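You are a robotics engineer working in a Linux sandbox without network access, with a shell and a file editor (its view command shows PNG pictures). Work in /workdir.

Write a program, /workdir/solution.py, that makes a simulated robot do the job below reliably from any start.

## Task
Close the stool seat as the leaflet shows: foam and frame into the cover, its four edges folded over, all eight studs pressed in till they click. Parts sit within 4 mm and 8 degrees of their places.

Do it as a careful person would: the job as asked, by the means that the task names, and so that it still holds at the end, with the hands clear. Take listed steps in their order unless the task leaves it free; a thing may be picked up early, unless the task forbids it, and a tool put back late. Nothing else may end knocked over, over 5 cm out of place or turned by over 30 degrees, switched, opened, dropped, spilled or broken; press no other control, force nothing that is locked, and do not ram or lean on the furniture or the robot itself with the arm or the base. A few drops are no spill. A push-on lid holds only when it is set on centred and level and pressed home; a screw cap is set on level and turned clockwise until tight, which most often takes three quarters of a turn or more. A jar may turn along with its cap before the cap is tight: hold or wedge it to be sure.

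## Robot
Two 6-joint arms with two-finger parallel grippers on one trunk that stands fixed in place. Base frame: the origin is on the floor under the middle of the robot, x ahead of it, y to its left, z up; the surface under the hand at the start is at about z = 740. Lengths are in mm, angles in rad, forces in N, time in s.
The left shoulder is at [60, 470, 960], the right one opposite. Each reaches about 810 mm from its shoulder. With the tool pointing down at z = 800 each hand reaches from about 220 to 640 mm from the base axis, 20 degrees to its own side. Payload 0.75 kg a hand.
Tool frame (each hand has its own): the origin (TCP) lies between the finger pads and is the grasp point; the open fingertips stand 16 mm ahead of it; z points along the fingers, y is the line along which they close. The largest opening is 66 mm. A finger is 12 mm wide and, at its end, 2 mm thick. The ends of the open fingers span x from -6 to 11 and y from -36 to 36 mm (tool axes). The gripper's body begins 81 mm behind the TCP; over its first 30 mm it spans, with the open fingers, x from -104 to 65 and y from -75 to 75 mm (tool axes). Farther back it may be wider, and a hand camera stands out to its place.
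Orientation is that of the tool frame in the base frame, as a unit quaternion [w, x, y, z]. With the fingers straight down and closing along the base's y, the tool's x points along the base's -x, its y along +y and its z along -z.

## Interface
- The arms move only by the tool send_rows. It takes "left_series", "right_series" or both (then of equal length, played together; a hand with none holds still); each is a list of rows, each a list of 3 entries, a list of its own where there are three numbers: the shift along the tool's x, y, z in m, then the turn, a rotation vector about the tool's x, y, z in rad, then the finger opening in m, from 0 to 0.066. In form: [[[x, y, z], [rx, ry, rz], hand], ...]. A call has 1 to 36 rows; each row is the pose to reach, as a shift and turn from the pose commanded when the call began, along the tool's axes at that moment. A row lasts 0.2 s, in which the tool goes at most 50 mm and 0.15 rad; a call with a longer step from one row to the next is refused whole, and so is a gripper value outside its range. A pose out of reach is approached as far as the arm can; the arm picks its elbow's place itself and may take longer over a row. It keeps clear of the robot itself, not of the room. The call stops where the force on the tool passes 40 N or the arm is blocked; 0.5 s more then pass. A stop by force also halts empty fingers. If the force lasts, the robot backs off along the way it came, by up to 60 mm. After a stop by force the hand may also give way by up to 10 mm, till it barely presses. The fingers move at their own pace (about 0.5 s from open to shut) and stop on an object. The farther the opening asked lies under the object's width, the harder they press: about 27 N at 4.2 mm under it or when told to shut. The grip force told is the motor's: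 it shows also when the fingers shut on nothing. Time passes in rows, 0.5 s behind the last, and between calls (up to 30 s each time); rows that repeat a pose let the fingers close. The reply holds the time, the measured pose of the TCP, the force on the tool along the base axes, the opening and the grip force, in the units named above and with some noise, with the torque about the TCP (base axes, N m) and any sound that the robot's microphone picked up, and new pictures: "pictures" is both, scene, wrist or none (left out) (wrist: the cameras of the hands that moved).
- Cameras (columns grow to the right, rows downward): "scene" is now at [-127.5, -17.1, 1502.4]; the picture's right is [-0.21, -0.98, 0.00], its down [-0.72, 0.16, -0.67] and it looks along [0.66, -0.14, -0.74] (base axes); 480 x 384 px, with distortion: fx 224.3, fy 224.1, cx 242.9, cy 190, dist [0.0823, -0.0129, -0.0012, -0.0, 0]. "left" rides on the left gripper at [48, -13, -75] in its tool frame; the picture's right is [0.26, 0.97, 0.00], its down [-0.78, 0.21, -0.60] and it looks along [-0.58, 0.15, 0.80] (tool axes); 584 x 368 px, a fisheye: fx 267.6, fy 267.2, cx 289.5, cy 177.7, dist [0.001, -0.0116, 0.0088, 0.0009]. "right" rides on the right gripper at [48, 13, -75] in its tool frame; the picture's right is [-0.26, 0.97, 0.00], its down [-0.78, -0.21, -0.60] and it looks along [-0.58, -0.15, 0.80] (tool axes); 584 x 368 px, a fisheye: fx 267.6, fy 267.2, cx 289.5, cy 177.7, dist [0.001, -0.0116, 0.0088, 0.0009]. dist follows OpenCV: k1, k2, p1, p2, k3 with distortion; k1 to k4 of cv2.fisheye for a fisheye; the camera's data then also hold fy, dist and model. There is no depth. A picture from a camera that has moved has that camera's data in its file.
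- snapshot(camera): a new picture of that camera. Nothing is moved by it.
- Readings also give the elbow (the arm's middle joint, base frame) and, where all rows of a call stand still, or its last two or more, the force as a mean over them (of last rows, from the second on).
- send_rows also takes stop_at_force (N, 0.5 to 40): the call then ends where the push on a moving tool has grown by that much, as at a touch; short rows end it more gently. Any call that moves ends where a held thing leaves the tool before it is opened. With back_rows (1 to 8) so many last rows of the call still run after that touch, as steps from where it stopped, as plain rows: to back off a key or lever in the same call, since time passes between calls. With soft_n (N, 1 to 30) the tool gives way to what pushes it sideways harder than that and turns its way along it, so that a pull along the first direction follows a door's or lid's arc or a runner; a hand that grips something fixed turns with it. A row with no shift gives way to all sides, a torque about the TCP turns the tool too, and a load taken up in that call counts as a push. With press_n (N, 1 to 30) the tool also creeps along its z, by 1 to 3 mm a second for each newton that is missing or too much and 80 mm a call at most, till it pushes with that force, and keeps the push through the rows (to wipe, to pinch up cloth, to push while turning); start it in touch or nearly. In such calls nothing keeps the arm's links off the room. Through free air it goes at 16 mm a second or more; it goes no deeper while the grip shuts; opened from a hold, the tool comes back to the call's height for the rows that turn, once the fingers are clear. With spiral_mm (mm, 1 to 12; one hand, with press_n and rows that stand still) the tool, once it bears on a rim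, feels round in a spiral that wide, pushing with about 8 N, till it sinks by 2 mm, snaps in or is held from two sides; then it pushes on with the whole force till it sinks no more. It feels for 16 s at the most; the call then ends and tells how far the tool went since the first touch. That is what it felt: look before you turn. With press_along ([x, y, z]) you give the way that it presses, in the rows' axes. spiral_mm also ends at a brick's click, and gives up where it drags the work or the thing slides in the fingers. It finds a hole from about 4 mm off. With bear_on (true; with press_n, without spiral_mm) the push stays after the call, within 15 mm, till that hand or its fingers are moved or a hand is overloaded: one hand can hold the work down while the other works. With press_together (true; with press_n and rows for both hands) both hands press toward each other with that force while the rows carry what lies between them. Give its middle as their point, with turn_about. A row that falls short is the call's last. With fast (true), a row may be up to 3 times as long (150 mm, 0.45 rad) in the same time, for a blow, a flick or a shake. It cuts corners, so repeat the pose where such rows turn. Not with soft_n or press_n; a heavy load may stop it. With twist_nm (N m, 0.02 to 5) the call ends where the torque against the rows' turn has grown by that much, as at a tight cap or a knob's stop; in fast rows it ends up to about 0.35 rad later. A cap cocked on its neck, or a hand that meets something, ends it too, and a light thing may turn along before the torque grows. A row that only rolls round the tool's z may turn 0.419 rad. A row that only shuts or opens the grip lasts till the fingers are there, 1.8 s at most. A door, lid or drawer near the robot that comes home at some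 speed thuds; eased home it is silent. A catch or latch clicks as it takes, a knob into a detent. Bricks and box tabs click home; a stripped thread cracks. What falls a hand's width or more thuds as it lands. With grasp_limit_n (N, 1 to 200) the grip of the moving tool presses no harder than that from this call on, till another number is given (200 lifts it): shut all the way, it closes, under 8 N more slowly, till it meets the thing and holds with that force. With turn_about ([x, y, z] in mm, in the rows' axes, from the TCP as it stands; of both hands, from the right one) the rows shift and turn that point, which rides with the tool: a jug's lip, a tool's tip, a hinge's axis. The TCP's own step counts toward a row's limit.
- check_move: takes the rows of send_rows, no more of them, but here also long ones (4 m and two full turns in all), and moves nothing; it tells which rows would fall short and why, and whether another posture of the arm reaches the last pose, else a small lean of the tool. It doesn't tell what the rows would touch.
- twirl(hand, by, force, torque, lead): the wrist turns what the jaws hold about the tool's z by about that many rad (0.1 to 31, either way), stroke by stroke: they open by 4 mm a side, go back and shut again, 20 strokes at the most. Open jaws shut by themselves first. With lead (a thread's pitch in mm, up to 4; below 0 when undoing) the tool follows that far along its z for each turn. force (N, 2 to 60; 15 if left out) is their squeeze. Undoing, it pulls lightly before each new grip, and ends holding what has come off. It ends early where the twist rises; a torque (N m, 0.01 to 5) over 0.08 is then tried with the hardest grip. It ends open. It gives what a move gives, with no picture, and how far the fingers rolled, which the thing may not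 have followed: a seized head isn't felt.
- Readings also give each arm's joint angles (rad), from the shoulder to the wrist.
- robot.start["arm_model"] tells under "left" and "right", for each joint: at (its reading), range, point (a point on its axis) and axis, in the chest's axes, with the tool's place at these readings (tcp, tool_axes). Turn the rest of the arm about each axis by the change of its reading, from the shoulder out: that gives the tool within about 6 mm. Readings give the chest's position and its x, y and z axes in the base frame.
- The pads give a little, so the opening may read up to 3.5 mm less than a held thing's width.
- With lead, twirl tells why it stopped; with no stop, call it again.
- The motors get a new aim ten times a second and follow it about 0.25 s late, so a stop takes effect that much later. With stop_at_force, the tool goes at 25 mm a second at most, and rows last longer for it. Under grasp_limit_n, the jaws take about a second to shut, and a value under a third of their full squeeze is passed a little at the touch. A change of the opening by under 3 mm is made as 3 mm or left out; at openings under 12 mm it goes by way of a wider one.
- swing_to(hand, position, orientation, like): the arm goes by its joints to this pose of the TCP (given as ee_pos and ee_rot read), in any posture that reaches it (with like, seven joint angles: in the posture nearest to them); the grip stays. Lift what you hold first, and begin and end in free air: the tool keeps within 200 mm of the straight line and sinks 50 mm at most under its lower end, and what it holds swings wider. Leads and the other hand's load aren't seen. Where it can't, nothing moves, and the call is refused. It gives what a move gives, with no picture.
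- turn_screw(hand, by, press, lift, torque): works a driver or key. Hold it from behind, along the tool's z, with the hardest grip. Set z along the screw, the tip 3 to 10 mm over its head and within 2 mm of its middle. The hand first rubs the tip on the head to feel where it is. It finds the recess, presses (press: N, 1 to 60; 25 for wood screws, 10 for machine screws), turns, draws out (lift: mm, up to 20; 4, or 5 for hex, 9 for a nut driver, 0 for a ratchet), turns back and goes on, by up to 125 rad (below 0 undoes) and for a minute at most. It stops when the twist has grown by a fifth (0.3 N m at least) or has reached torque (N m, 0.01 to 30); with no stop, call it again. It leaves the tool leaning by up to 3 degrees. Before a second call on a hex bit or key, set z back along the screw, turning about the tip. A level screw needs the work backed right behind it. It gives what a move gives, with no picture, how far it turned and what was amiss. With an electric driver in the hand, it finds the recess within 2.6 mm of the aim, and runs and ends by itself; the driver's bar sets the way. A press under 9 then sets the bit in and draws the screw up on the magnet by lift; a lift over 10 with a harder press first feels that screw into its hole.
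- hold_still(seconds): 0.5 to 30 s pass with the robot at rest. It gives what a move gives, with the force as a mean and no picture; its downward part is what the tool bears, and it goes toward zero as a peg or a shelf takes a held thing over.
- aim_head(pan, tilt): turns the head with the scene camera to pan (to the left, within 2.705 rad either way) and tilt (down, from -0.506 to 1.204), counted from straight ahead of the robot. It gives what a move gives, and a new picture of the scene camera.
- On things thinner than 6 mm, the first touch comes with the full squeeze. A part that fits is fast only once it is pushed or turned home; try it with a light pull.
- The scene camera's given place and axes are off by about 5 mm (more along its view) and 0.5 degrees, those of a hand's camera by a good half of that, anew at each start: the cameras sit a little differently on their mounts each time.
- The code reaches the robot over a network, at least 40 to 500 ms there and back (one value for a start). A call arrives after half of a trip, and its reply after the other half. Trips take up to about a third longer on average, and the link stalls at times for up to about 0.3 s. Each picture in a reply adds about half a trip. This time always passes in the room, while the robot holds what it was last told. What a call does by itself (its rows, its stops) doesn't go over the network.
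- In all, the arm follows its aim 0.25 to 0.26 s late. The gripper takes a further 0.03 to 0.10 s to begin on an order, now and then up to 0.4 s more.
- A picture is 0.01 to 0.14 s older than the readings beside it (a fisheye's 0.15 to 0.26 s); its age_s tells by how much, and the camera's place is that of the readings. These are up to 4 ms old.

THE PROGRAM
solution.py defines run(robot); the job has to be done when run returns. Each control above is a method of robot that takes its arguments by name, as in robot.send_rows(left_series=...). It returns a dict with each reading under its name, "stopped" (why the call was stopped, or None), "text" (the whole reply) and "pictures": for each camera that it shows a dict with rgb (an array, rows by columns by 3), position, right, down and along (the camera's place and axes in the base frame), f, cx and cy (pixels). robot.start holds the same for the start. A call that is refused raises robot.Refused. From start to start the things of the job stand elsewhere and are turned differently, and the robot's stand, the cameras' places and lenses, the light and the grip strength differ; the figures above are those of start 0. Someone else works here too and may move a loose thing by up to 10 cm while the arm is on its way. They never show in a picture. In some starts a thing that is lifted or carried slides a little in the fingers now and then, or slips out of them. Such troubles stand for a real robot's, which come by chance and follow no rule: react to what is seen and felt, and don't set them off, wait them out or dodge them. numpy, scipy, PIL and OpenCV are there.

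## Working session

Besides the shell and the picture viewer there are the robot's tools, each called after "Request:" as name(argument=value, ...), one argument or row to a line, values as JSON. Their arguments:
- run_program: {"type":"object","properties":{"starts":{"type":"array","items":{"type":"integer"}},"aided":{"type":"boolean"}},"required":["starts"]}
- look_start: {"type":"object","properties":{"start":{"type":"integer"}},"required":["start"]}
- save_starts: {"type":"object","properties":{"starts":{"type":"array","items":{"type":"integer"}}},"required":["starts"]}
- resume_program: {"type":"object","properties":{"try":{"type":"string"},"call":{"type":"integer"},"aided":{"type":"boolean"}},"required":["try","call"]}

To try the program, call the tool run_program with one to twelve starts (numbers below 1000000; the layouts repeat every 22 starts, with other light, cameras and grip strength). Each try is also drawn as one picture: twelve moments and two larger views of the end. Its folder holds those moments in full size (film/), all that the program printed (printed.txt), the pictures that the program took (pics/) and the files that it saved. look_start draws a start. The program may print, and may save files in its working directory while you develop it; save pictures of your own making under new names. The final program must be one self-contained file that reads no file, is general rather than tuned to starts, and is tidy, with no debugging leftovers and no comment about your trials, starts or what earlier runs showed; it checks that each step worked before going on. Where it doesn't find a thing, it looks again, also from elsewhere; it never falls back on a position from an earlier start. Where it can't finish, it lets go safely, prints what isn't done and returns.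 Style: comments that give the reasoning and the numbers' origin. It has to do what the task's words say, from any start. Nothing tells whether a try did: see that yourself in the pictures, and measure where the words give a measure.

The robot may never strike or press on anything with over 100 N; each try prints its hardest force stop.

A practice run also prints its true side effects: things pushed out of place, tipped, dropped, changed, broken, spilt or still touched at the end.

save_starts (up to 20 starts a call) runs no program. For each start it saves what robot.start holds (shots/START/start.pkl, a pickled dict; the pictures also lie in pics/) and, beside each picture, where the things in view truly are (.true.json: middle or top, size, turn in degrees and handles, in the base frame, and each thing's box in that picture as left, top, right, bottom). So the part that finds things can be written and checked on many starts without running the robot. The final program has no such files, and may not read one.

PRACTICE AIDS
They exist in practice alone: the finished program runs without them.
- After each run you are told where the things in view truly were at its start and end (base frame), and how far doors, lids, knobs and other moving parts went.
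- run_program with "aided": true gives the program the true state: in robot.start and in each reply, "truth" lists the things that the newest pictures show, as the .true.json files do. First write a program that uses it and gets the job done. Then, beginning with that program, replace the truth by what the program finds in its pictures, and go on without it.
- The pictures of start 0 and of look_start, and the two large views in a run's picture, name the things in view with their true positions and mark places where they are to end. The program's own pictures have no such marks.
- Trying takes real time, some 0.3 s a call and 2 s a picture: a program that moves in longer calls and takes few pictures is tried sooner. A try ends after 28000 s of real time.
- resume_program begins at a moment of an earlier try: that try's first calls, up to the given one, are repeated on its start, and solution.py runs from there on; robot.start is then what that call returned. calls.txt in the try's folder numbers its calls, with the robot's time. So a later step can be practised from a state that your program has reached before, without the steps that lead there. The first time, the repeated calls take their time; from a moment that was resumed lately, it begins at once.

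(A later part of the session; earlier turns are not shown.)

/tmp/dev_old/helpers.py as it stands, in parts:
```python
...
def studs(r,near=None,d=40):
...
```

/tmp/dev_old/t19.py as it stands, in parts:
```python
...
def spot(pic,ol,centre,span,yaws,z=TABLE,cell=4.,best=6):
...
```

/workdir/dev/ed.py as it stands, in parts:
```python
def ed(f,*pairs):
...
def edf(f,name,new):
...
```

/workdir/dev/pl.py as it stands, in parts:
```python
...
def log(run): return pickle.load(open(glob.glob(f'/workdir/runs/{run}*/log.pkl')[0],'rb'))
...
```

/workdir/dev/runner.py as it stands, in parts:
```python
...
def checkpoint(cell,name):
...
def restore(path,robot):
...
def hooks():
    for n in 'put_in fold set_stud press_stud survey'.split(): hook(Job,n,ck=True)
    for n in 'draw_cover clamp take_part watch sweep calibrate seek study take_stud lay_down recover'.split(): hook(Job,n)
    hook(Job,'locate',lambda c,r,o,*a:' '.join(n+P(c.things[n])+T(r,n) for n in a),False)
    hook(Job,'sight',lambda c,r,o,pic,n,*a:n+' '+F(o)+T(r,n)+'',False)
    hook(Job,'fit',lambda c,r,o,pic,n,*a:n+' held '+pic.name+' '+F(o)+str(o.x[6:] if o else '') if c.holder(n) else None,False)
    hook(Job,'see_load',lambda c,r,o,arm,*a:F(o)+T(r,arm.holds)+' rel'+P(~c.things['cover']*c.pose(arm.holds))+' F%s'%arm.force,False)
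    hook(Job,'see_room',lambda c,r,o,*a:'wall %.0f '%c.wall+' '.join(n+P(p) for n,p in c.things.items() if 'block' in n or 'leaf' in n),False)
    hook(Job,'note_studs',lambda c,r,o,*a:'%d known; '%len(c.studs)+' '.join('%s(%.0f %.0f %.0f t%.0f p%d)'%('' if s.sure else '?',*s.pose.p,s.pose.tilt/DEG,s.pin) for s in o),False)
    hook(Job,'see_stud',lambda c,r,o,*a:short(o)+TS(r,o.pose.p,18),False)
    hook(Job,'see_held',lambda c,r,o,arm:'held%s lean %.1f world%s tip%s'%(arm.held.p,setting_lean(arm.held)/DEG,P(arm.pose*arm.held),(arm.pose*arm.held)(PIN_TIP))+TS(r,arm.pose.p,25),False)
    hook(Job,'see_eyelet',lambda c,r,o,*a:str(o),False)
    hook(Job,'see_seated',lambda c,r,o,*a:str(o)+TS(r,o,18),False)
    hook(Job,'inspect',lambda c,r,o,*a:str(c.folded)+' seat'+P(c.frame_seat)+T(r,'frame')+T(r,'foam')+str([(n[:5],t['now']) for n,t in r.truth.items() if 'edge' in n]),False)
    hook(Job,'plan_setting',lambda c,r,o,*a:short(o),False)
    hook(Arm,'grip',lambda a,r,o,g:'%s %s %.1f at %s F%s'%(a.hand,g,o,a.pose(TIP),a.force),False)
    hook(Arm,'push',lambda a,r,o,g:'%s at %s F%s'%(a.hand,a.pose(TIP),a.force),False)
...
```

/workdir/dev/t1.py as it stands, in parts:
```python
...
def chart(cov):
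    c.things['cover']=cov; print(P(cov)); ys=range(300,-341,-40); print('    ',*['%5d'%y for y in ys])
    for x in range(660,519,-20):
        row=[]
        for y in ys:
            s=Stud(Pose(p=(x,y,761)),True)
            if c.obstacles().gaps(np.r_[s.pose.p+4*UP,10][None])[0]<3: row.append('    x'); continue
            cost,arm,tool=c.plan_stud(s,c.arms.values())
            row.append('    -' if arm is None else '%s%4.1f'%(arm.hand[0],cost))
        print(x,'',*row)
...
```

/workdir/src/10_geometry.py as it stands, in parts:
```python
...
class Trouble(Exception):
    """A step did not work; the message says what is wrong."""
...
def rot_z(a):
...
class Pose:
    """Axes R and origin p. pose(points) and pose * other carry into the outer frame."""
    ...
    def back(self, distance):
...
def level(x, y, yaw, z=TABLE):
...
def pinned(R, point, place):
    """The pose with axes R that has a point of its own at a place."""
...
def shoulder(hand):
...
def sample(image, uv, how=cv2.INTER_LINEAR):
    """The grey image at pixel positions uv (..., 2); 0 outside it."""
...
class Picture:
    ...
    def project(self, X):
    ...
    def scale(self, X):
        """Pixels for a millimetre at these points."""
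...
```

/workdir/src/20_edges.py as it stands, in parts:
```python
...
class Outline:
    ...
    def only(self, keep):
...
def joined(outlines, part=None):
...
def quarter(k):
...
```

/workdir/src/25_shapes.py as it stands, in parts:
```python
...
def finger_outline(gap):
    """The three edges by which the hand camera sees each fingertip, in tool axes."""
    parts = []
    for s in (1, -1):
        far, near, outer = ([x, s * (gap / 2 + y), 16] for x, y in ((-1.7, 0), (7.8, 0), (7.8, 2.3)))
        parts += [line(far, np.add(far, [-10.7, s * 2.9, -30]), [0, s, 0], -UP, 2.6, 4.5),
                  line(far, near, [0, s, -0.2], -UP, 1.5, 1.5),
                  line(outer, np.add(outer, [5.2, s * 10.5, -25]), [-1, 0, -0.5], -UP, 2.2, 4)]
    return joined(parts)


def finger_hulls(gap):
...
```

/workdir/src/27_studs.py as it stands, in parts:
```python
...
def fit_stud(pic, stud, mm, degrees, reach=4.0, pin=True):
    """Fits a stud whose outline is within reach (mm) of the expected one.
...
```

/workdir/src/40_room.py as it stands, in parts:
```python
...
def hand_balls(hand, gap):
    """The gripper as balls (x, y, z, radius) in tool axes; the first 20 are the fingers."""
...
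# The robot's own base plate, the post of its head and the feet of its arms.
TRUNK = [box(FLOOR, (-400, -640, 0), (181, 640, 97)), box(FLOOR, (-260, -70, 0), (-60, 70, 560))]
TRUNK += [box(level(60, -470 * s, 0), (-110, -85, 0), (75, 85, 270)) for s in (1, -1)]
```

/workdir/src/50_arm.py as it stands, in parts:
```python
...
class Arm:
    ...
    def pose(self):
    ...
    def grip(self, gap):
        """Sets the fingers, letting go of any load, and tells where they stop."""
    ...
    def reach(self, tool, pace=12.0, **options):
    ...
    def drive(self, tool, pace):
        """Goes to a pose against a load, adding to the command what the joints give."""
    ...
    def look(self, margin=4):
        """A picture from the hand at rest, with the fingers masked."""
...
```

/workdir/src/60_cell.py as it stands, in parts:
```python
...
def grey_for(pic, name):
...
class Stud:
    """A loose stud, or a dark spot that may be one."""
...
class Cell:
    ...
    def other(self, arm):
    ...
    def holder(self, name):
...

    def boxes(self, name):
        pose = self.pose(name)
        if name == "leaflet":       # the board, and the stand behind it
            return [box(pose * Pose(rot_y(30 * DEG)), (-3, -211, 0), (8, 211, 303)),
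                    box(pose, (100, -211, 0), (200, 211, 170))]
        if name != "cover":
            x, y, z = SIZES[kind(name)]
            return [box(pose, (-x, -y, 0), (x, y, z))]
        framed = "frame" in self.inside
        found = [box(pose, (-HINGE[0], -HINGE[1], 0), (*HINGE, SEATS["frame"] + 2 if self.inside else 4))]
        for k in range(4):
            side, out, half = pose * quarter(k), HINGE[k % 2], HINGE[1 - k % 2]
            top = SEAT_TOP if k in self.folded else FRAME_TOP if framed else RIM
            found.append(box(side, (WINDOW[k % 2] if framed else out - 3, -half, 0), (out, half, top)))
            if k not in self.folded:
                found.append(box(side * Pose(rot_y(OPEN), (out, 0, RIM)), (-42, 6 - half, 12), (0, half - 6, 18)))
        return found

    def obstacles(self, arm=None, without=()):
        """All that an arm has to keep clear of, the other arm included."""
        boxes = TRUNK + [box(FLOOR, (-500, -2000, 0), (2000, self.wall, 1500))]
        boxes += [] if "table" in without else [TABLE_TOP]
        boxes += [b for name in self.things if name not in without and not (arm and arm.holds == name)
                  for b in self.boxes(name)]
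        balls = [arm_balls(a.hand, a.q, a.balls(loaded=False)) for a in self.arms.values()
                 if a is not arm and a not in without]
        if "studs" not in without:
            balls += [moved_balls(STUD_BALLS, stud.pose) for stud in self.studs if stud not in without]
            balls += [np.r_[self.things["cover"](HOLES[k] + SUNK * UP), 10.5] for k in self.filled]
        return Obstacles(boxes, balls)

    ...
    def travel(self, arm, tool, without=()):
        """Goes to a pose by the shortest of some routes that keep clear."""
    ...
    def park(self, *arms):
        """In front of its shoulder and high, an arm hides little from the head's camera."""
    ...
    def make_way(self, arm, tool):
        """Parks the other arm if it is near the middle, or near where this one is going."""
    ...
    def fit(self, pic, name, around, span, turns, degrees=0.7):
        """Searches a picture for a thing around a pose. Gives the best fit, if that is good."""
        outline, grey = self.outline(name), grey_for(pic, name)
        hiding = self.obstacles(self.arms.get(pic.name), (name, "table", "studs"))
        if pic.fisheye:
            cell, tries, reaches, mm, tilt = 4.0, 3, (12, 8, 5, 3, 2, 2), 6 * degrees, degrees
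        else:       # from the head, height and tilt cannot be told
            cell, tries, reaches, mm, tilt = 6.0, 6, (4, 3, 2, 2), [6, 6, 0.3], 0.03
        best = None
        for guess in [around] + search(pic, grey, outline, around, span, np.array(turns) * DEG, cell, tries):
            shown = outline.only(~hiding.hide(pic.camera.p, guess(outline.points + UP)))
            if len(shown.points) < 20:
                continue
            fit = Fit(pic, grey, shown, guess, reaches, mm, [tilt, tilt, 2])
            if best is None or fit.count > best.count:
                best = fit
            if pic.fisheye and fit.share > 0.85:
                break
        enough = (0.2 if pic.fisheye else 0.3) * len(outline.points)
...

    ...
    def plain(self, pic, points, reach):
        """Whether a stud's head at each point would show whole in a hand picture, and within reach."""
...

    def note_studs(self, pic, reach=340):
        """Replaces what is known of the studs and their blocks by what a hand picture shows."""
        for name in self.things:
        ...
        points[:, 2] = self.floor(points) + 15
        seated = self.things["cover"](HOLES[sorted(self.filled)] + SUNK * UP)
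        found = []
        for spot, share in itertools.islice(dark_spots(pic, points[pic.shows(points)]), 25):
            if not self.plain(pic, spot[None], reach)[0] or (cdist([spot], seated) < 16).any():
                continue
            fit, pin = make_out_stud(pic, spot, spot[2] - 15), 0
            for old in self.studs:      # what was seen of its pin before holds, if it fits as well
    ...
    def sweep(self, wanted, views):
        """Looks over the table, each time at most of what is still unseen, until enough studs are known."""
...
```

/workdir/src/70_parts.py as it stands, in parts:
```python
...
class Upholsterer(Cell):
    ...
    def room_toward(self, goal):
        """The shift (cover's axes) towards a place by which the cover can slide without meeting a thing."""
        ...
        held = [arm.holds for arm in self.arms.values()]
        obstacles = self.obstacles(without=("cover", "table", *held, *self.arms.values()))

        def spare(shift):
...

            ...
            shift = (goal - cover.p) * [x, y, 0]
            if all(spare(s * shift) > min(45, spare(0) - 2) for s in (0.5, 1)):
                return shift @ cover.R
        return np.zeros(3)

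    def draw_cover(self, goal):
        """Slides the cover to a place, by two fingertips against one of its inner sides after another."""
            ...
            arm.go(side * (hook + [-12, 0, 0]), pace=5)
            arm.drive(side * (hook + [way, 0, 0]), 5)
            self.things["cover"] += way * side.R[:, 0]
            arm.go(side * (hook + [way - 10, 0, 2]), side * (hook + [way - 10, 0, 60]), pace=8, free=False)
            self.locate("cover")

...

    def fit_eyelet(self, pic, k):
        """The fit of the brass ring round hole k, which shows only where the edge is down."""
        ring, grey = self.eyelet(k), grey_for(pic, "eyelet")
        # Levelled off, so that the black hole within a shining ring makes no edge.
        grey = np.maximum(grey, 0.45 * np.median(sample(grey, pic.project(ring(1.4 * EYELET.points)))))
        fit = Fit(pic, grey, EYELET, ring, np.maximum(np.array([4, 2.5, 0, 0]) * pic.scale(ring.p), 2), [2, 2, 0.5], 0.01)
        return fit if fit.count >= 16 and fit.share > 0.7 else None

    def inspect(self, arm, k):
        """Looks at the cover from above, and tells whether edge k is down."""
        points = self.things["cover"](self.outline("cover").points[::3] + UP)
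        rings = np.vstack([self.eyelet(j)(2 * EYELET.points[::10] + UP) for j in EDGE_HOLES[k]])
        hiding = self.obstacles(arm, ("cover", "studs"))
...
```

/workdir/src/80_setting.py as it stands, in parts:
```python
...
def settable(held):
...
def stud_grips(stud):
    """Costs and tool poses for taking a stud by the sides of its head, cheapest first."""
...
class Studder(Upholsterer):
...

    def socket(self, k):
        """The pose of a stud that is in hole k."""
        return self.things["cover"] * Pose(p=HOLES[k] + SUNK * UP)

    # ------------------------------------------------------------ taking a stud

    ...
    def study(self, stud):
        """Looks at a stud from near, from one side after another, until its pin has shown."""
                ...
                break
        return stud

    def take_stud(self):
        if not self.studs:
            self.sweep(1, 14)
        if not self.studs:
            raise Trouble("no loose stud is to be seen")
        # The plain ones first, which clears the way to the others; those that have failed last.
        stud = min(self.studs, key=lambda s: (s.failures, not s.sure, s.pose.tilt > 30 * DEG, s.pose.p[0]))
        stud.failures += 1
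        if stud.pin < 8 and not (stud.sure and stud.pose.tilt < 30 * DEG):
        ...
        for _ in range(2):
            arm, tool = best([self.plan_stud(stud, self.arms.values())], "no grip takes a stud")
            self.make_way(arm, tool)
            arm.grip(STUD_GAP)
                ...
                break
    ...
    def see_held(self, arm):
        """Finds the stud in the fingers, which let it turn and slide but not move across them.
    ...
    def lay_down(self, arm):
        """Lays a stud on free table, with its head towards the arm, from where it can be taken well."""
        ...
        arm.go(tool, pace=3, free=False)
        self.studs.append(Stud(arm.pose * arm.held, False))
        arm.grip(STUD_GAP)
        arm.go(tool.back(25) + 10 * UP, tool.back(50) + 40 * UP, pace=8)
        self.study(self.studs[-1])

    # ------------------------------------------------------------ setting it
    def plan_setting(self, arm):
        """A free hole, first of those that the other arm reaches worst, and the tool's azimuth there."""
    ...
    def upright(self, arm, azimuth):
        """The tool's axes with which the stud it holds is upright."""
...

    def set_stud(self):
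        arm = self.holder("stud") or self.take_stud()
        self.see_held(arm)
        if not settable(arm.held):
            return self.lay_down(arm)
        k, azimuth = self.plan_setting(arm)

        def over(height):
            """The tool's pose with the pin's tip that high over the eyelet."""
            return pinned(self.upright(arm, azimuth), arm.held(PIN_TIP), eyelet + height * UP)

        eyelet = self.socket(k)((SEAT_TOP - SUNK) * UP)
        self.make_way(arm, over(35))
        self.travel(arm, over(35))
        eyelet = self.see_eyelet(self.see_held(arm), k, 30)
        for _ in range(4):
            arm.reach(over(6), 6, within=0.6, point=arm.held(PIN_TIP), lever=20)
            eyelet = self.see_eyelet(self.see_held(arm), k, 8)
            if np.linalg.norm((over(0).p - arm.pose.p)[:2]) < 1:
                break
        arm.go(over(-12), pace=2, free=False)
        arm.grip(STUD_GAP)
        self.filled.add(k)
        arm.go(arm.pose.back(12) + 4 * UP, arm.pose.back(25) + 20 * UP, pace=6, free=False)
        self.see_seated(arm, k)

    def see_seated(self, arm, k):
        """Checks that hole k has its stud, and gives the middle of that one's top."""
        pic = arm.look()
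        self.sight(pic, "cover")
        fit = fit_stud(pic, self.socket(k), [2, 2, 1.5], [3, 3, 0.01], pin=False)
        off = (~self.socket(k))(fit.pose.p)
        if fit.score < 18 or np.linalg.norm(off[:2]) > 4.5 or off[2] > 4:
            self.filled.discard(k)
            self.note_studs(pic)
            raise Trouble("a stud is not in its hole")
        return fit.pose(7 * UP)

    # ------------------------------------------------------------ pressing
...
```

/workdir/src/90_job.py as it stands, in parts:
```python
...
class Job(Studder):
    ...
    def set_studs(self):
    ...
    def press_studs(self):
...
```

```bash
cd /workdir/dev; cat > t2.py <<'E'
from ed import *
# ---- cell
ed('60_cell','''        boxes = TRUNK + [box(FLOOR, (-500, -2000, 0), (2000, self.wall, 1500))]
        boxes += [] if "table" in without else [TABLE_TOP]
''','''        boxes = [box(FLOOR, (-500, -2000, 0), (2000, self.wall, 1500))]
        boxes += [TABLE_TOP] * ("table" not in without) + TRUNK * ("trunk" not in without)
''','''balls += [np.r_[self.things["cover"](HOLES[k] + SUNK * UP), 10.5] for k in self.filled]''','''balls += [np.r_[self.socket(k).p, 10.5] for k in self.filled]''',
'''    def boxes(self, name):''','''    def socket(self, k):
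        """The pose of a stud that is in hole k."""
        return self.things["cover"] * Pose(p=HOLES[k] + SUNK * UP)

    def boxes(self, name):''',
'''        return joined(parts)

    def fit(''','''        whole = joined(parts)
        return whole.only((cdist(whole.points, HOLES[sorted(self.filled)] + SEAT_TOP * UP) > 12).all(1))

    def fit(''',
'''            if best is None or fit.count > best.count:
                best = fit
''','''            if best is None or fit.count - fit.surprise > best.count - best.surprise:
                best = fit
''',
'''        seated = self.things["cover"](HOLES[sorted(self.filled)] + SUNK * UP)
        found = []
''','''        sockets = self.things["cover"](HOLES + SUNK * UP)
        found = []
''','''            if not self.plain(pic, spot[None], reach)[0] or (cdist([spot], seated) < 16).any():
                continue
''','''            if not self.plain(pic, spot[None], reach)[0]:
                continue
            k = cdist([spot], sockets).argmin()
            if np.linalg.norm(spot - sockets[k]) < 20 and len(self.folded) == 4:
                if k in self.filled or self.fit_seated(pic, k):
                    self.filled.add(int(k))
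                    continue
''','''    def note_studs(self, pic''','''    def fit_seated(self, pic, k):
        """The fit of the stud in hole k, if there is one. A stud that stands on the frame is 11 mm higher."""
        fit = fit_stud(pic, self.socket(k), [3, 3, 1.5], [2, 2, 0.01], 6, pin=False)
        off = (~self.socket(k))(fit.pose.p)
        return fit if fit.score > 16 and np.linalg.norm(off[:2]) < 7 and off[2] < 4.5 else None

    def note_studs(self, pic''')
# ---- parts
edf('70_parts','fit_eyelet','''
    def fit_eyelet(self, pic, k):
        """The fit of the brass ring round hole k, which shows only where the edge is down."""
        ring, grey = self.eyelet(k), grey_for(pic, "eyelet")
        # Levelled off, so that the black hole within a shining ring makes no edge.
        grey = np.maximum(grey, 0.45 * np.percentile(sample(grey, pic.project(ring(1.5 * EYELET.points))), 70))
        reaches = np.maximum(np.array([4, 2.5, 0, 0]) * pic.scale(ring.p), 2)
        for x, y in np.vstack([[0, 0], 6 * RING[::2]]):
            fit = Fit(pic, grey, EYELET, ring + [x, y, 0], reaches, [3, 3, 0.7], 0.01)
            if fit.count >= 16 and fit.share > 0.75:
                return fit
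''')
ed('70_parts','''without=("cover", "table", *held''','''without=("cover", "table", "trunk", *held''',
'''            if all(spare(s * shift) > min(45, spare(0) - 2) for s in (0.5, 1)):
''','''            shift[0] = max(shift[0], PLATE + 15 - cover(wall)[:, 0].min())
            if all(spare(s * shift) > min(45, spare(0) - 2) for s in (0.5, 1)):
''',
'''            arm.drive(side * (hook + [way, 0, 0]), 5)
            self.things["cover"] += way * side.R[:, 0]
            arm.go(side * (hook + [way - 10, 0, 2]), side * (hook + [way - 10, 0, 60]), pace=8, free=False)
''','''            # Fingertips 66 mm apart can also turn it square, by some 0.15 degrees a millimetre.
            turn = np.clip(90 * DEG - self.things["cover"].yaw, -way * gap / 26000, way * gap / 26000)
            side *= level(way, 0, turn, 0)
            arm.drive(side * hook, 5)
            self.things["cover"] = side * quarter(-k)
            arm.go(side * (hook + [-10, 0, 2]), side * (hook + [-10, 0, 60]), pace=8, free=False)
''')
ed('40_room','TRUNK = [box(FLOOR, (-400, -640, 0), (181, 640, 97))','PLATE = 181.0\nTRUNK = [box(FLOOR, (-400, -640, 0), (PLATE, 640, 97))')
# ---- setting
ed('80_setting','''    def socket(self, k):
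        """The pose of a stud that is in hole k."""
        return self.things["cover"] * Pose(p=HOLES[k] + SUNK * UP)

''','')
edf('80_setting','plan_stud','''
    def plan_stud(self, stud):
        """The best cost, arm and tool pose for taking a stud."""
        choice = np.inf, None, None
        for arm in self.arms.values():
            if np.linalg.norm(stud.pose.p - shoulder(arm.hand)) > 830:
                continue
            around, balls = self.obstacles(arm, (stud, self.other(arm))), hand_balls(arm.hand, STUD_GAP)
            for cost, tool in stud_grips(stud.pose):
                if cost >= choice[0]:
                    break
                cost += self.cost(arm, [tool, tool.back(25), tool.back(60)], balls, around, 8, 0)
                if cost < choice[0]:
                    choice = cost, arm, tool
        return choice

    def make_room(self, stud):
        """Draws the seat off a stud that lies too close to it for any grip."""
        cover = self.things["cover"]
        for y in (0, 60, -60, 130, -130, 200, -200):
            self.things["cover"] = goal = level(PLATE + HINGE[1] + 30, y, 90 * DEG)
            arm = self.plan_stud(stud)[1]
            self.things["cover"] = cover
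            if arm and np.linalg.norm(self.room_toward(goal.p)) > 15:
                return self.draw_cover(goal.p)

    def choose_stud(self):
        """The plain ones come first, which clears the way to the others; those that have failed last."""
        if not self.studs:
            self.sweep(1, 14)
        if not self.studs:
            raise Trouble("no loose stud is to be seen")
        return min(self.studs, key=lambda s: (s.failures, not s.sure, self.plan_stud(s)[0] // 3, s.pose.p[0]))
''')
ed('80_setting','''        if not self.studs:
            self.sweep(1, 14)
        if not self.studs:
            raise Trouble("no loose stud is to be seen")
        # The plain ones first, which clears the way to the others; those that have failed last.
        stud = min(self.studs, key=lambda s: (s.failures, not s.sure, s.pose.tilt > 30 * DEG, s.pose.p[0]))
''','''        stud = self.choose_stud()
''','''            arm, tool = best([self.plan_stud(stud, self.arms.values())], "no grip takes a stud")
''','''            if self.plan_stud(stud)[0] == np.inf:
                self.make_room(stud)
            arm, tool = best([self.plan_stud(stud)], "no grip takes a stud")
''')
edf('80_setting','see_eyelet','''
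    def see_eyelet(self, pic, k):
        """Where the pin has to go: the frame's hole, as far as the eyelet over it allows."""
        fit = self.fit_eyelet(pic, k)
        if not fit:
            self.note_studs(pic, 200)       # one may be in it, or lie on it
            raise Trouble("an eyelet does not show")
        offset = self.things["cover"].R @ ((self.frame_seat(HOLES[k]) - HOLES[k]) * [1, 1, 0])
        return fit.pose.p + offset * min(1, 2 / (np.linalg.norm(offset) + 1e-9))
''')
edf('80_setting','set_stud','''
    def set_stud(self):
        arm = self.holder("stud") or self.take_stud()
        self.see_held(arm)
        if not settable(arm.held):
            return self.study(self.lay_down(arm))
        try:
            k, azimuth = self.plan_setting(arm)
        except Trouble:
            self.draw_cover(NEAR)
            k, azimuth = self.plan_setting(arm)

        def over(height):
            """The tool's pose with the pin's tip that high over the eyelet."""
            return pinned(self.upright(arm, azimuth), arm.held(PIN_TIP), eyelet + height * UP)

        eyelet = self.eyelet(k).p
        self.make_way(arm, over(35))
        self.travel(arm, over(35))
        eyelet = self.see_eyelet(self.see_held(arm), k)
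        # The hole's mouth takes the pin from 1.8 mm off. If the pin meets the frame, it is tried around.
        for x, y in np.vstack([[0, 0], 1.8 * RING[::3]]):
            aside = rot_z(azimuth) @ [-x, y, 0]
            for _ in range(4):
                arm.reach(over(6) + aside, 6, within=0.6, point=arm.held(PIN_TIP), lever=20)
                eyelet = self.see_eyelet(self.see_held(arm), k)
                if np.linalg.norm((over(0).p + aside - arm.pose.p)[:2]) < 1:
                    break
            arm.go(over(-12) + aside, pace=2, free=False)
            if arm.pose(TIP)[2] < over(-12)(TIP)[2] + 3:
                break
        else:
            raise Trouble("a stud does not go into its hole")
        arm.grip(STUD_GAP)
        self.filled.add(k)
        arm.go(arm.pose.back(12) + 4 * UP, arm.pose.back(25) + 20 * UP, pace=6, free=False)
        self.see_seated(arm, k)
''')
edf('80_setting','see_seated','''
    def see_seated(self, arm, k):
        """Checks that hole k has its stud, and gives the middle of that one's top."""
        pic = arm.look()
        fit = self.fit_seated(pic, k)
        if not fit:
            self.filled.discard(k)
            self.note_studs(pic)
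            raise Trouble("a stud is not in its hole")
        return fit.pose(7 * UP)
''')
ed('80_setting','''        self.studs.append(Stud(arm.pose * arm.held, False))
''','''        stud = Stud(arm.pose * arm.held, False)
        self.studs.append(stud)
''','''        self.study(self.studs[-1])
''','''        return stud
''')
E
python3 t2.py; cat > exp.py <<'E'
def experiment(robot):
    c=restore('/workdir/runs/048_start3/ck_0295.pkl',robot)
    c.set_studs()
    checkpoint(c,'%04d'%robot.n)
    c.press_studs(); c.park()
E
sed -i "s/for n in 'draw_cover clamp/for n in 'draw_cover make_room clamp/" runner.py; python3 -c "import runner"
```

```text
(no output)
```

Request:
resume_program(
  try="048_start3",
  call=295,
  aided=true,
)

```text
start 3: the program ran to its end; ended at 1028 s after 219 calls; force stops 0; side effects: wseat stud7 is still touched; picture: runs/050_start3/film.png
truly, at the start (base frame, mm): sewn seat cover middle [394.0, -57.0, 764.0], turned -101.0 degrees; cored foam cushion middle [360.0, 262.0, 760.0], turned -4.0 degrees; webbed stool frame middle [344.0, -415.0, 750.0], turned -2.0 degrees; seat stud middle [689.0, 220.0, 754.0], turned -39.0 degrees; seat stud middle [613.0, 215.0, 754.0], turned -160.0 degrees; seat stud middle [614.0, 292.0, 754.0], turned -133.0 degrees; seat stud middle [554.0, 158.0, 754.0], turned -42.0 degrees; seat stud middle [692.0, -342.0, 754.0], turned 0.0 degrees; seat stud middle [621.0, -356.0, 754.0], turned -108.0 degrees; seat stud middle [606.0, -290.0, 754.0], turned -31.0 degrees; right cover edge middle [365.0, -215.0, 790.0], turned to 132.0 degrees (shut 0.0, open 140.0); notched rail middle [418.0, 785.0, 764.0], turned -90.0 degrees; front cover edge middle [251.0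, -30.0, 790.0], turned to 132.0 degrees (shut 0.0, open 140.0); back cover edge middle [537.0, -84.0, 790.0], turned to 132.0 degrees (shut 0.0, open 140.0); long cleat middle [353.0, 872.0, 746.0], turned -90.0 degrees; stud block middle [546.0, -360.0, 752.0], turned -90.0 degrees
truly, at the end (base frame, mm): sewn seat cover middle [383.0, -15.0, 764.0], turned -103.0 degrees; cored foam cushion middle [381.0, -17.0, 764.0], turned -103.0 degrees; webbed stool frame middle [382.0, -13.0, 794.0], turned 77.0 degrees; seat stud middle [304.0, 79.0, 814.0], turned 2.0 degrees; seat stud middle [497.0, 32.0, 807.0], turned 162.0 degrees; seat stud middle [351.0, 114.0, 807.0], turned -74.0 degrees; seat stud middle [465.0, 88.0, 807.0], turned 20.0 degrees; seat stud middle [580.0, -8.0, 754.0], turned -102.0 degrees; seat stud middle [466.0, -105.0, 807.0], turned -3.0 degrees; seat stud middle [412.0, -140.0, 807.0], turned 14.0 degrees; seat stud middle [304.0, -115.0, 857.0], turned 105.0 degrees; right cover edge middle [354.0, -139.0, 803.0], turned to -0.0 degrees (shut 0.0, open 140.0); front cover edge middle [272.0, 11.0, 804.0], turned to 2.1 degrees (shut 0.0, open 140.0); back cover edge middle [492.0, -40.0, 803.0], turned to -0.0 degrees (shut 0.0, open 140.0); left cover edge middle [411.0, 110.0, 803.0], turned to -0.0 degrees (shut 0.0, open 140.0); stud block middle [546.0, -360.0, 752.0], turned -90.0 degrees
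truly, parts that move: right cover edge turns from 0 (shut) to 140 (open) degrees: 132 at the start, -0 to 132 on the way, -0 at the end; front cover edge turns from 0 (shut) to 140 (open) degrees: 132 at the start, -0 to 132 on the way, 2.1 at the end; back cover edge turns from 0 (shut) to 140 (open) degrees: 132 at the start, -0 to 132 on the way, -0 at the end; left cover edge turns from 0 (shut) to 140 (open) degrees: -0 at the start, -0 to -0 on the way, -0 at the end
setting a stud: a stud is not in its hole
setting a stud: a stud is not where it was
setting a stud: a stud is not where it was
setting a stud: a stud is not where it was
setting a stud: an eyelet does not show
setting a stud: an eyelet does not show
setting a stud: an eyelet does not show
setting a stud: an eyelet does not show
setting a stud: an eyelet does not show
setting a stud: an eyelet does not show
setting a stud: an eyelet does not show
GAVE UP setting a stud
calls 514 pics 59 real 327 s cpu 21
```

```bash
cd /workdir; cut -c1-200 runs/050_start3/trace.txt | grep -v "grip ->.* 66 6" | grep -v "block\|checkpoint" | head -120
```

```text
 295 set_stud
 295   take_stud
 295     grip -> left 36 35.5 at [345.92 113.14 855.68] F[-0.7  1.5 -7. ]
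 297       note_studs -> 5 known; (617 213 765 t1 p9)
 297     see_stud -> stud(616.5 213.0 764.7 y164.8 t0.7) sure=True pin=9T(613 215 754 t0)
 299       note_studs -> 5 known; (617 213 764 t0 p9)
 299     see_stud -> stud(617.5 213.3 764.4 y164.7 t0.4) sure=True pin=9T(613 215 754 t0)
 302     grip -> left 0 18.5 at [620.94 214.63 762.65] F[-13.5   7.3   3.7]
 304   see_held -> held[ 4.    0.09 12.95] lean 30.6 world(602.0 207.6 851.8 y14.6 t0.6) tip[601.96 207.37 830.8 ]T(598 210 842 t0)
 304   plan_setting -> [2, -0.433378455076679]
 306   see_held -> held[ 3.95  0.1  13.18] lean 30.5 world(501.7 29.2 866.8 y-24.9 t0.3) tip[501.79  29.14 845.77]T(499 31 858 t1)
 306   see_eyelet -> [499.87  29.82 809.03]
 313   see_held -> held[ 3.91  0.13 13.19] lean 30.7 world(500.2 32.8 835.8 y-24.6 t0.2) tip[500.16  32.69 814.84]T(497 34 827 t1)
 313   see_eyelet -> [500.19  30.47 809.38]
 319   see_held -> held[ 3.93  0.13 13.17] lean 31.0 world(499.9 30.2 837.1 y-24.6 t1.2) tip[499.65  30.57 816.15]T(497 31 828 t1)
 319   see_eyelet -> [500.19  30.61 809.31]
 327   see_held -> held[ 3.65  0.13 12.95] lean 35.6 world(501.1 32.6 838.5 y-24.9 t4.1) tip[499.8   33.24 817.6 ]T(497 34 830 t4)
 327   see_eyelet -> [500.87  30.21 809.45]
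 334   see_held -> held[ 3.48  0.19 13.16] lean 35.7 world(500.1 31.7 837.3 y-25.4 t0.5) tip[500.3   31.61 816.33]T(496 33 829 t0)
 334   see_eyelet -> [500.73  30.54 809.56]
 341   see_held -> held[ 3.52  0.14 13.23] lean 34.8 world(500.2 31.7 836.3 y-24.4 t0.8) tip[500.45  31.79 815.27]T(496 33 828 t1)
 341   see_eyelet -> [500.66  30.63 809.6 ]
 343   grip -> left 36 35.5 at [501.65  30.39 816.44] F[-1.9  0.9  2.7]
 345   see_seated -> [501.17  30.75 821.43]T(497 32 807 t0)
 345 set_stud
 345   take_stud
 347     grip -> right 36 35.7 at [ 324.23 -440.12  996.78] F[ 2.7 -0.1  1.2]
 349       note_studs -> 4 known; (622 -356 761 t1 p5)
 349     see_stud -> stud(622.1 -356.0 760.8 y143.9 t0.6) sure=True pin=5T(621 -356 754 t0)
 352       note_studs -> 4 known; (623 -356 760 t0 p7)
 352     see_stud -> stud(622.6 -356.2 760.3 y143.9 t0.4) sure=True pin=7T(621 -356 754 t0)
 355     grip -> right 0 18.5 at [ 625.96 -356.84  758.06] F[-11.9  -3.5   2.8]
 357   see_held -> held[ 3.49  0.23 12.85] lean 25.8 world(612.4 -349.8 850.1 y-30.0 t1.0) tip[ 612.05 -349.72  829.09]T(610 -349 844 t0)
 357   plan_setting -> [7, 1.6169530244700583]
 359   see_held -> held[ 3.31  0.21 13.38] lean 25.0 world(416.8 -141.8 863.9 y92.4 t0.7) tip[ 417.03 -141.61  842.95]T(417 -142 858 t1)
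 359   see_eyelet -> [ 411.85 -141.94  808.92]
 366   see_held -> held[ 3.4   0.2  12.94] lean 25.5 world(410.8 -141.9 837.5 y92.6 t0.1) tip[ 410.78 -141.9   816.46]T(410 -142 831 t0)
 366   see_eyelet -> [ 411.81 -141.9   809.09]
 368   grip -> right 36 35.5 at [ 415.15 -139.15  815.81] F[1.1 1.4 4.1]
 370   see_seated -> [ 412.84 -140.06  820.35]T(412 -140 807 t0)
 370 set_stud
 370   take_stud
 370     grip -> left 36 35.5 at [328.45 442.48 995.09] F[ 8.9 -1.5  1.1]
 372       note_studs -> 3 known; (694 217 765 t0 p14)
 372     see_stud -> stud(694.1 217.0 765.0 y132.2 t0.5) sure=True pin=14T(689 220 754 t0)
 378       note_studs -> 3 known; (694 217 766 t0 p14)
 378     see_stud -> stud(693.8 217.3 766.0 y132.2 t0.2) sure=True pin=14T(689 220 754 t0)
 381     grip -> left 0 18.5 at [696.08 215.92 763.31] F[-12.6   3.7   3.6]
 383   see_held -> held[ 2.33  0.08 12.65] lean 34.9 world(683.9 229.9 855.4 y-44.7 t0.7) tip[684.01 229.65 834.38]T(679 232 844 t1)
 383   plan_setting -> [0, -0.14559702984451717]
 386   see_held -> held[ 2.51  0.03 12.88] lean 35.0 world(300.7 76.2 864.2 y-8.4 t0.3) tip[300.59  76.19 843.23]T(297 76 858 t0)
 386   see_eyelet -> [301.14  78.31 807.27]
 390   see_held -> held[ 2.59  0.06 12.61] lean 35.4 world(300.7 78.6 833.9 y-8.4 t0.9) tip[300.34  78.47 812.9 ]T(297 78 827 t0)
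 390   see_eyelet -> [301.09  78.35 807.45]
 392   grip -> left 36 35.5 at [301.91  76.91 813.07] F[ 1.2 -3.4  2.8]
 394     note_studs -> 5 known; (507 32 814 t178 p0) (469 88 815 t179 p0) ?(300 80 823 t0 p0)
 394   TROUBLE in see_seated a stud is not in its hole
 394 recover
 399   locate -> cover(386.7 -15.9 740.3 y76.9 t0.0)T(383 -15 764 y-103 t0)
 399 set_stud
 399   take_stud
 399     study stud(468.9 88.1 815.1 y2.0 t178.6) sure=True pin=0
 402         note_studs -> 4 known; 
 402       TROUBLE in see_stud a stud is not where it was
 402 recover
 406   locate -> cover(386.8 -15.8 740.3 y76.9 t0.0)T(383 -15 764 y-103 t0)
 406 set_stud
 406   take_stud
 406     study stud(506.8 31.6 813.7 y-8.7 t178.3) sure=True pin=0
 408         note_studs -> 3 known; 
 408       TROUBLE in see_stud a stud is not where it was
 408 recover
 412   locate -> cover(386.8 -15.9 740.3 y76.9 t0.0)T(383 -15 764 y-103 t0)
 412 set_stud
 412   take_stud
 412     study stud(696.2 -337.4 753.6 y58.8 t67.8) sure=True pin=0
 415         note_studs -> 3 known; (693 -341 760 t0 p8)
 415       see_stud -> stud(692.9 -341.4 759.5 y-134.9 t0.2) sure=True pin=8T(692 -342 754 t0)
 416     grip -> right 36 35.5 at [ 680.44 -372.83  795.63] F[-11.8   0.2   1.4]
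 418       note_studs -> 3 known; (693 -342 759 t0 p8)
 418     see_stud -> stud(693.1 -341.6 759.2 y-134.9 t0.2) sure=True pin=8T(692 -342 754 t0)
 423       note_studs -> 3 known; (693 -342 759 t0 p8)
 423     see_stud -> stud(693.5 -341.8 759.3 y-134.9 t0.2) sure=True pin=8T(692 -342 754 t0)
 426     grip -> right 0 18.9 at [ 695.84 -342.91  756.89] F[-12.2  -2.1   4. ]
 428   see_held -> held[ 3.57  0.27 13.16] lean 25.4 world(682.1 -345.6 847.3 y15.1 t3.3) tip[ 681.68 -344.42  826.36]T(680 -345 842 t4)
 428   plan_setting -> [3, 0.20055214422604362]
 430   see_held -> held[ 3.62  0.26 13.25] lean 25.4 world(470.2 -106.0 865.6 y11.6 t0.1) tip[ 470.16 -105.97  844.62]T(468 -105 858 t1)
 430   see_eyelet -> [ 466.43 -105.25  808.64]
 437   see_held -> held[ 3.33  0.17 13.65] lean 26.0 world(466.6 -104.9 834.8 y11.1 t0.6) tip[ 466.41 -104.93  813.79]T(464 -104 828 t0)
 437   see_eyelet -> [ 466.11 -105.21  808.79]
 439   grip -> right 36 35.7 at [ 468.16 -103.85  817.02] F[ 0.7  0.5 -0.8]
 441   see_seated -> [ 468.74 -105.28  819.98]T(466 -105 807 t0)
 441 set_stud
 441   take_stud
 441     study stud(300.0 80.0 823.0 y0.0 t0.0) sure=False pin=0
 443         note_studs -> 2 known; ?(302 80 823 t0 p0)
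 443       TROUBLE in see_stud a stud is not where it was
 443 recover
 448   locate -> cover(386.8 -15.9 740.3 y76.9 t0.0)T(383 -15 764 y-103 t0)
 448 set_stud
 448   take_stud
 448     study stud(608.0 -302.0 755.0 y0.0 t0.0) sure=False pin=0
 451         note_studs -> 2 known; (607 -290 760 t1 p8)
 451       see_stud -> stud(606.7 -290.3 759.9 y-116.3 t0.6) sure=True pin=8T(606 -290 754 t0)
 452     grip -> right 36 35.7 at [ 590.01 -366.92  826.93] F[-9.6 -0.2  2.6]
 454       note_studs -> 2 known; (608 -291 760 t0 p8)
 454     see_stud -> stud(608.2 -291.2 759.9 y-116.3 t0.3) sure=True pin=8T(606 -290 754 t0)
 461       note_studs -> 2 known; (608 -291 760 t0 p8)
 461     see_stud -> stud(608.2 -290.8 760.4 y-116.3 t0.3) sure=True pin=8T(606 -290 754 t0)
 468     grip -> right 0 18.5 at [ 607.52 -291.31  757.24] F[2.  0.7 0.3]
 470   see_held -> held[ 2.19  0.31 12.49] lean 25.4 world(597.6 -284.9 849.9 y-29.7 t0.5) tip[ 597.45 -284.88  828.92]T(595 -284 844 t0)
 470   plan_setting -> [5, 1.8395824500036952]
 472   see_held -> held[ 1.93  0.14 13.28] lean 25.1 world(302.1 -115.5 865.3 y105.9 t0.1) tip[ 302.1  -115.43  844.27]T(302 -115 858 t0)
 472     note_studs -> 1 known; 
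 472   TROUBLE in see_eyelet an eyelet does not show
 472 recover
 476   locate -> cover(386.8 -15.8 740.3 y76.9 t0.0)T(383 -15 764 y-103 t0)
 476 set_stud
 477   see_held -> held[ 2.04  0.26 12.97] lean 25.4 world(327.5 -440.8 996.7 y0.0 t25.3) tip[ 318.49 -441.    977.72]T(322 -439 992 t25)
 477   plan_setting -> [5, 1.8396819917844398]
```

```bash
cd /workdir/dev; python3 pl.py 050 2 1.5 390 394 443 472; python3 - <<'E'
from pl import *
for e in log('050'):
    if 386<=e['n']<=394 or e['n']==443:
        r=e['reply']; print(e['n'],r['left_ee_pos'],r['left_force'],r['left_finger_gap'],[(t['centre'],t['tilt']) for t in r.get('truth') or [] if t['name']=='seat stud' and t['centre'][0]<330],[t['now'] for t in r.get('truth') or [] if 'front' in t['name']])
E
```

```text
386 [299.2, 89.5, 870.7] [0.3, -1.4, 4.4] 18.5 [([297.0, 76.0, 858.0], 0)] [-0.0]
387 [299.4, 90.0, 841.4] [1.5, -3.1, 3.8] 18.5 [([296.0, 75.0, 828.0], 0)] [-0.0]
388 [302.6, 93.8, 840.9] [4.4, -11.0, -5.0] 18.5 [([300.0, 79.0, 827.0], 0)] [-0.0]
389 [300.1, 92.4, 840.7] [3.6, -7.6, -4.0] 18.5 [([297.0, 78.0, 827.0], 0)] [-0.0]
390 [300.0, 92.4, 840.8] [3.6, -7.6, -4.4] 18.5 [([297.0, 78.0, 827.0], 0)] [-0.0]
391 [301.1, 90.6, 825.8] [1.6, -1.7, 2.9] 18.5 [([297.0, 75.0, 812.0], 3)] [1.2]
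392 [300.0, 91.5, 823.2] [1.2, -3.4, 2.8] 35.5 [([304.0, 79.0, 814.0], 42)] [2.2]
393 [283.9, 92.1, 862.1] [1.6, -1.2, -6.3] 35.5 [([304.0, 79.0, 814.0], 43)] [2.2]
394 [283.9, 91.9, 862.4] [1.3, -2.2, -6.0] 35.5 [([304.0, 79.0, 814.0], 43)] [2.2]
443 [256.9, 116.8, 884.0] [0.4, 2.8, 4.1] 65.6 [([304.0, 79.0, 814.0], 40)] [2.1]
```

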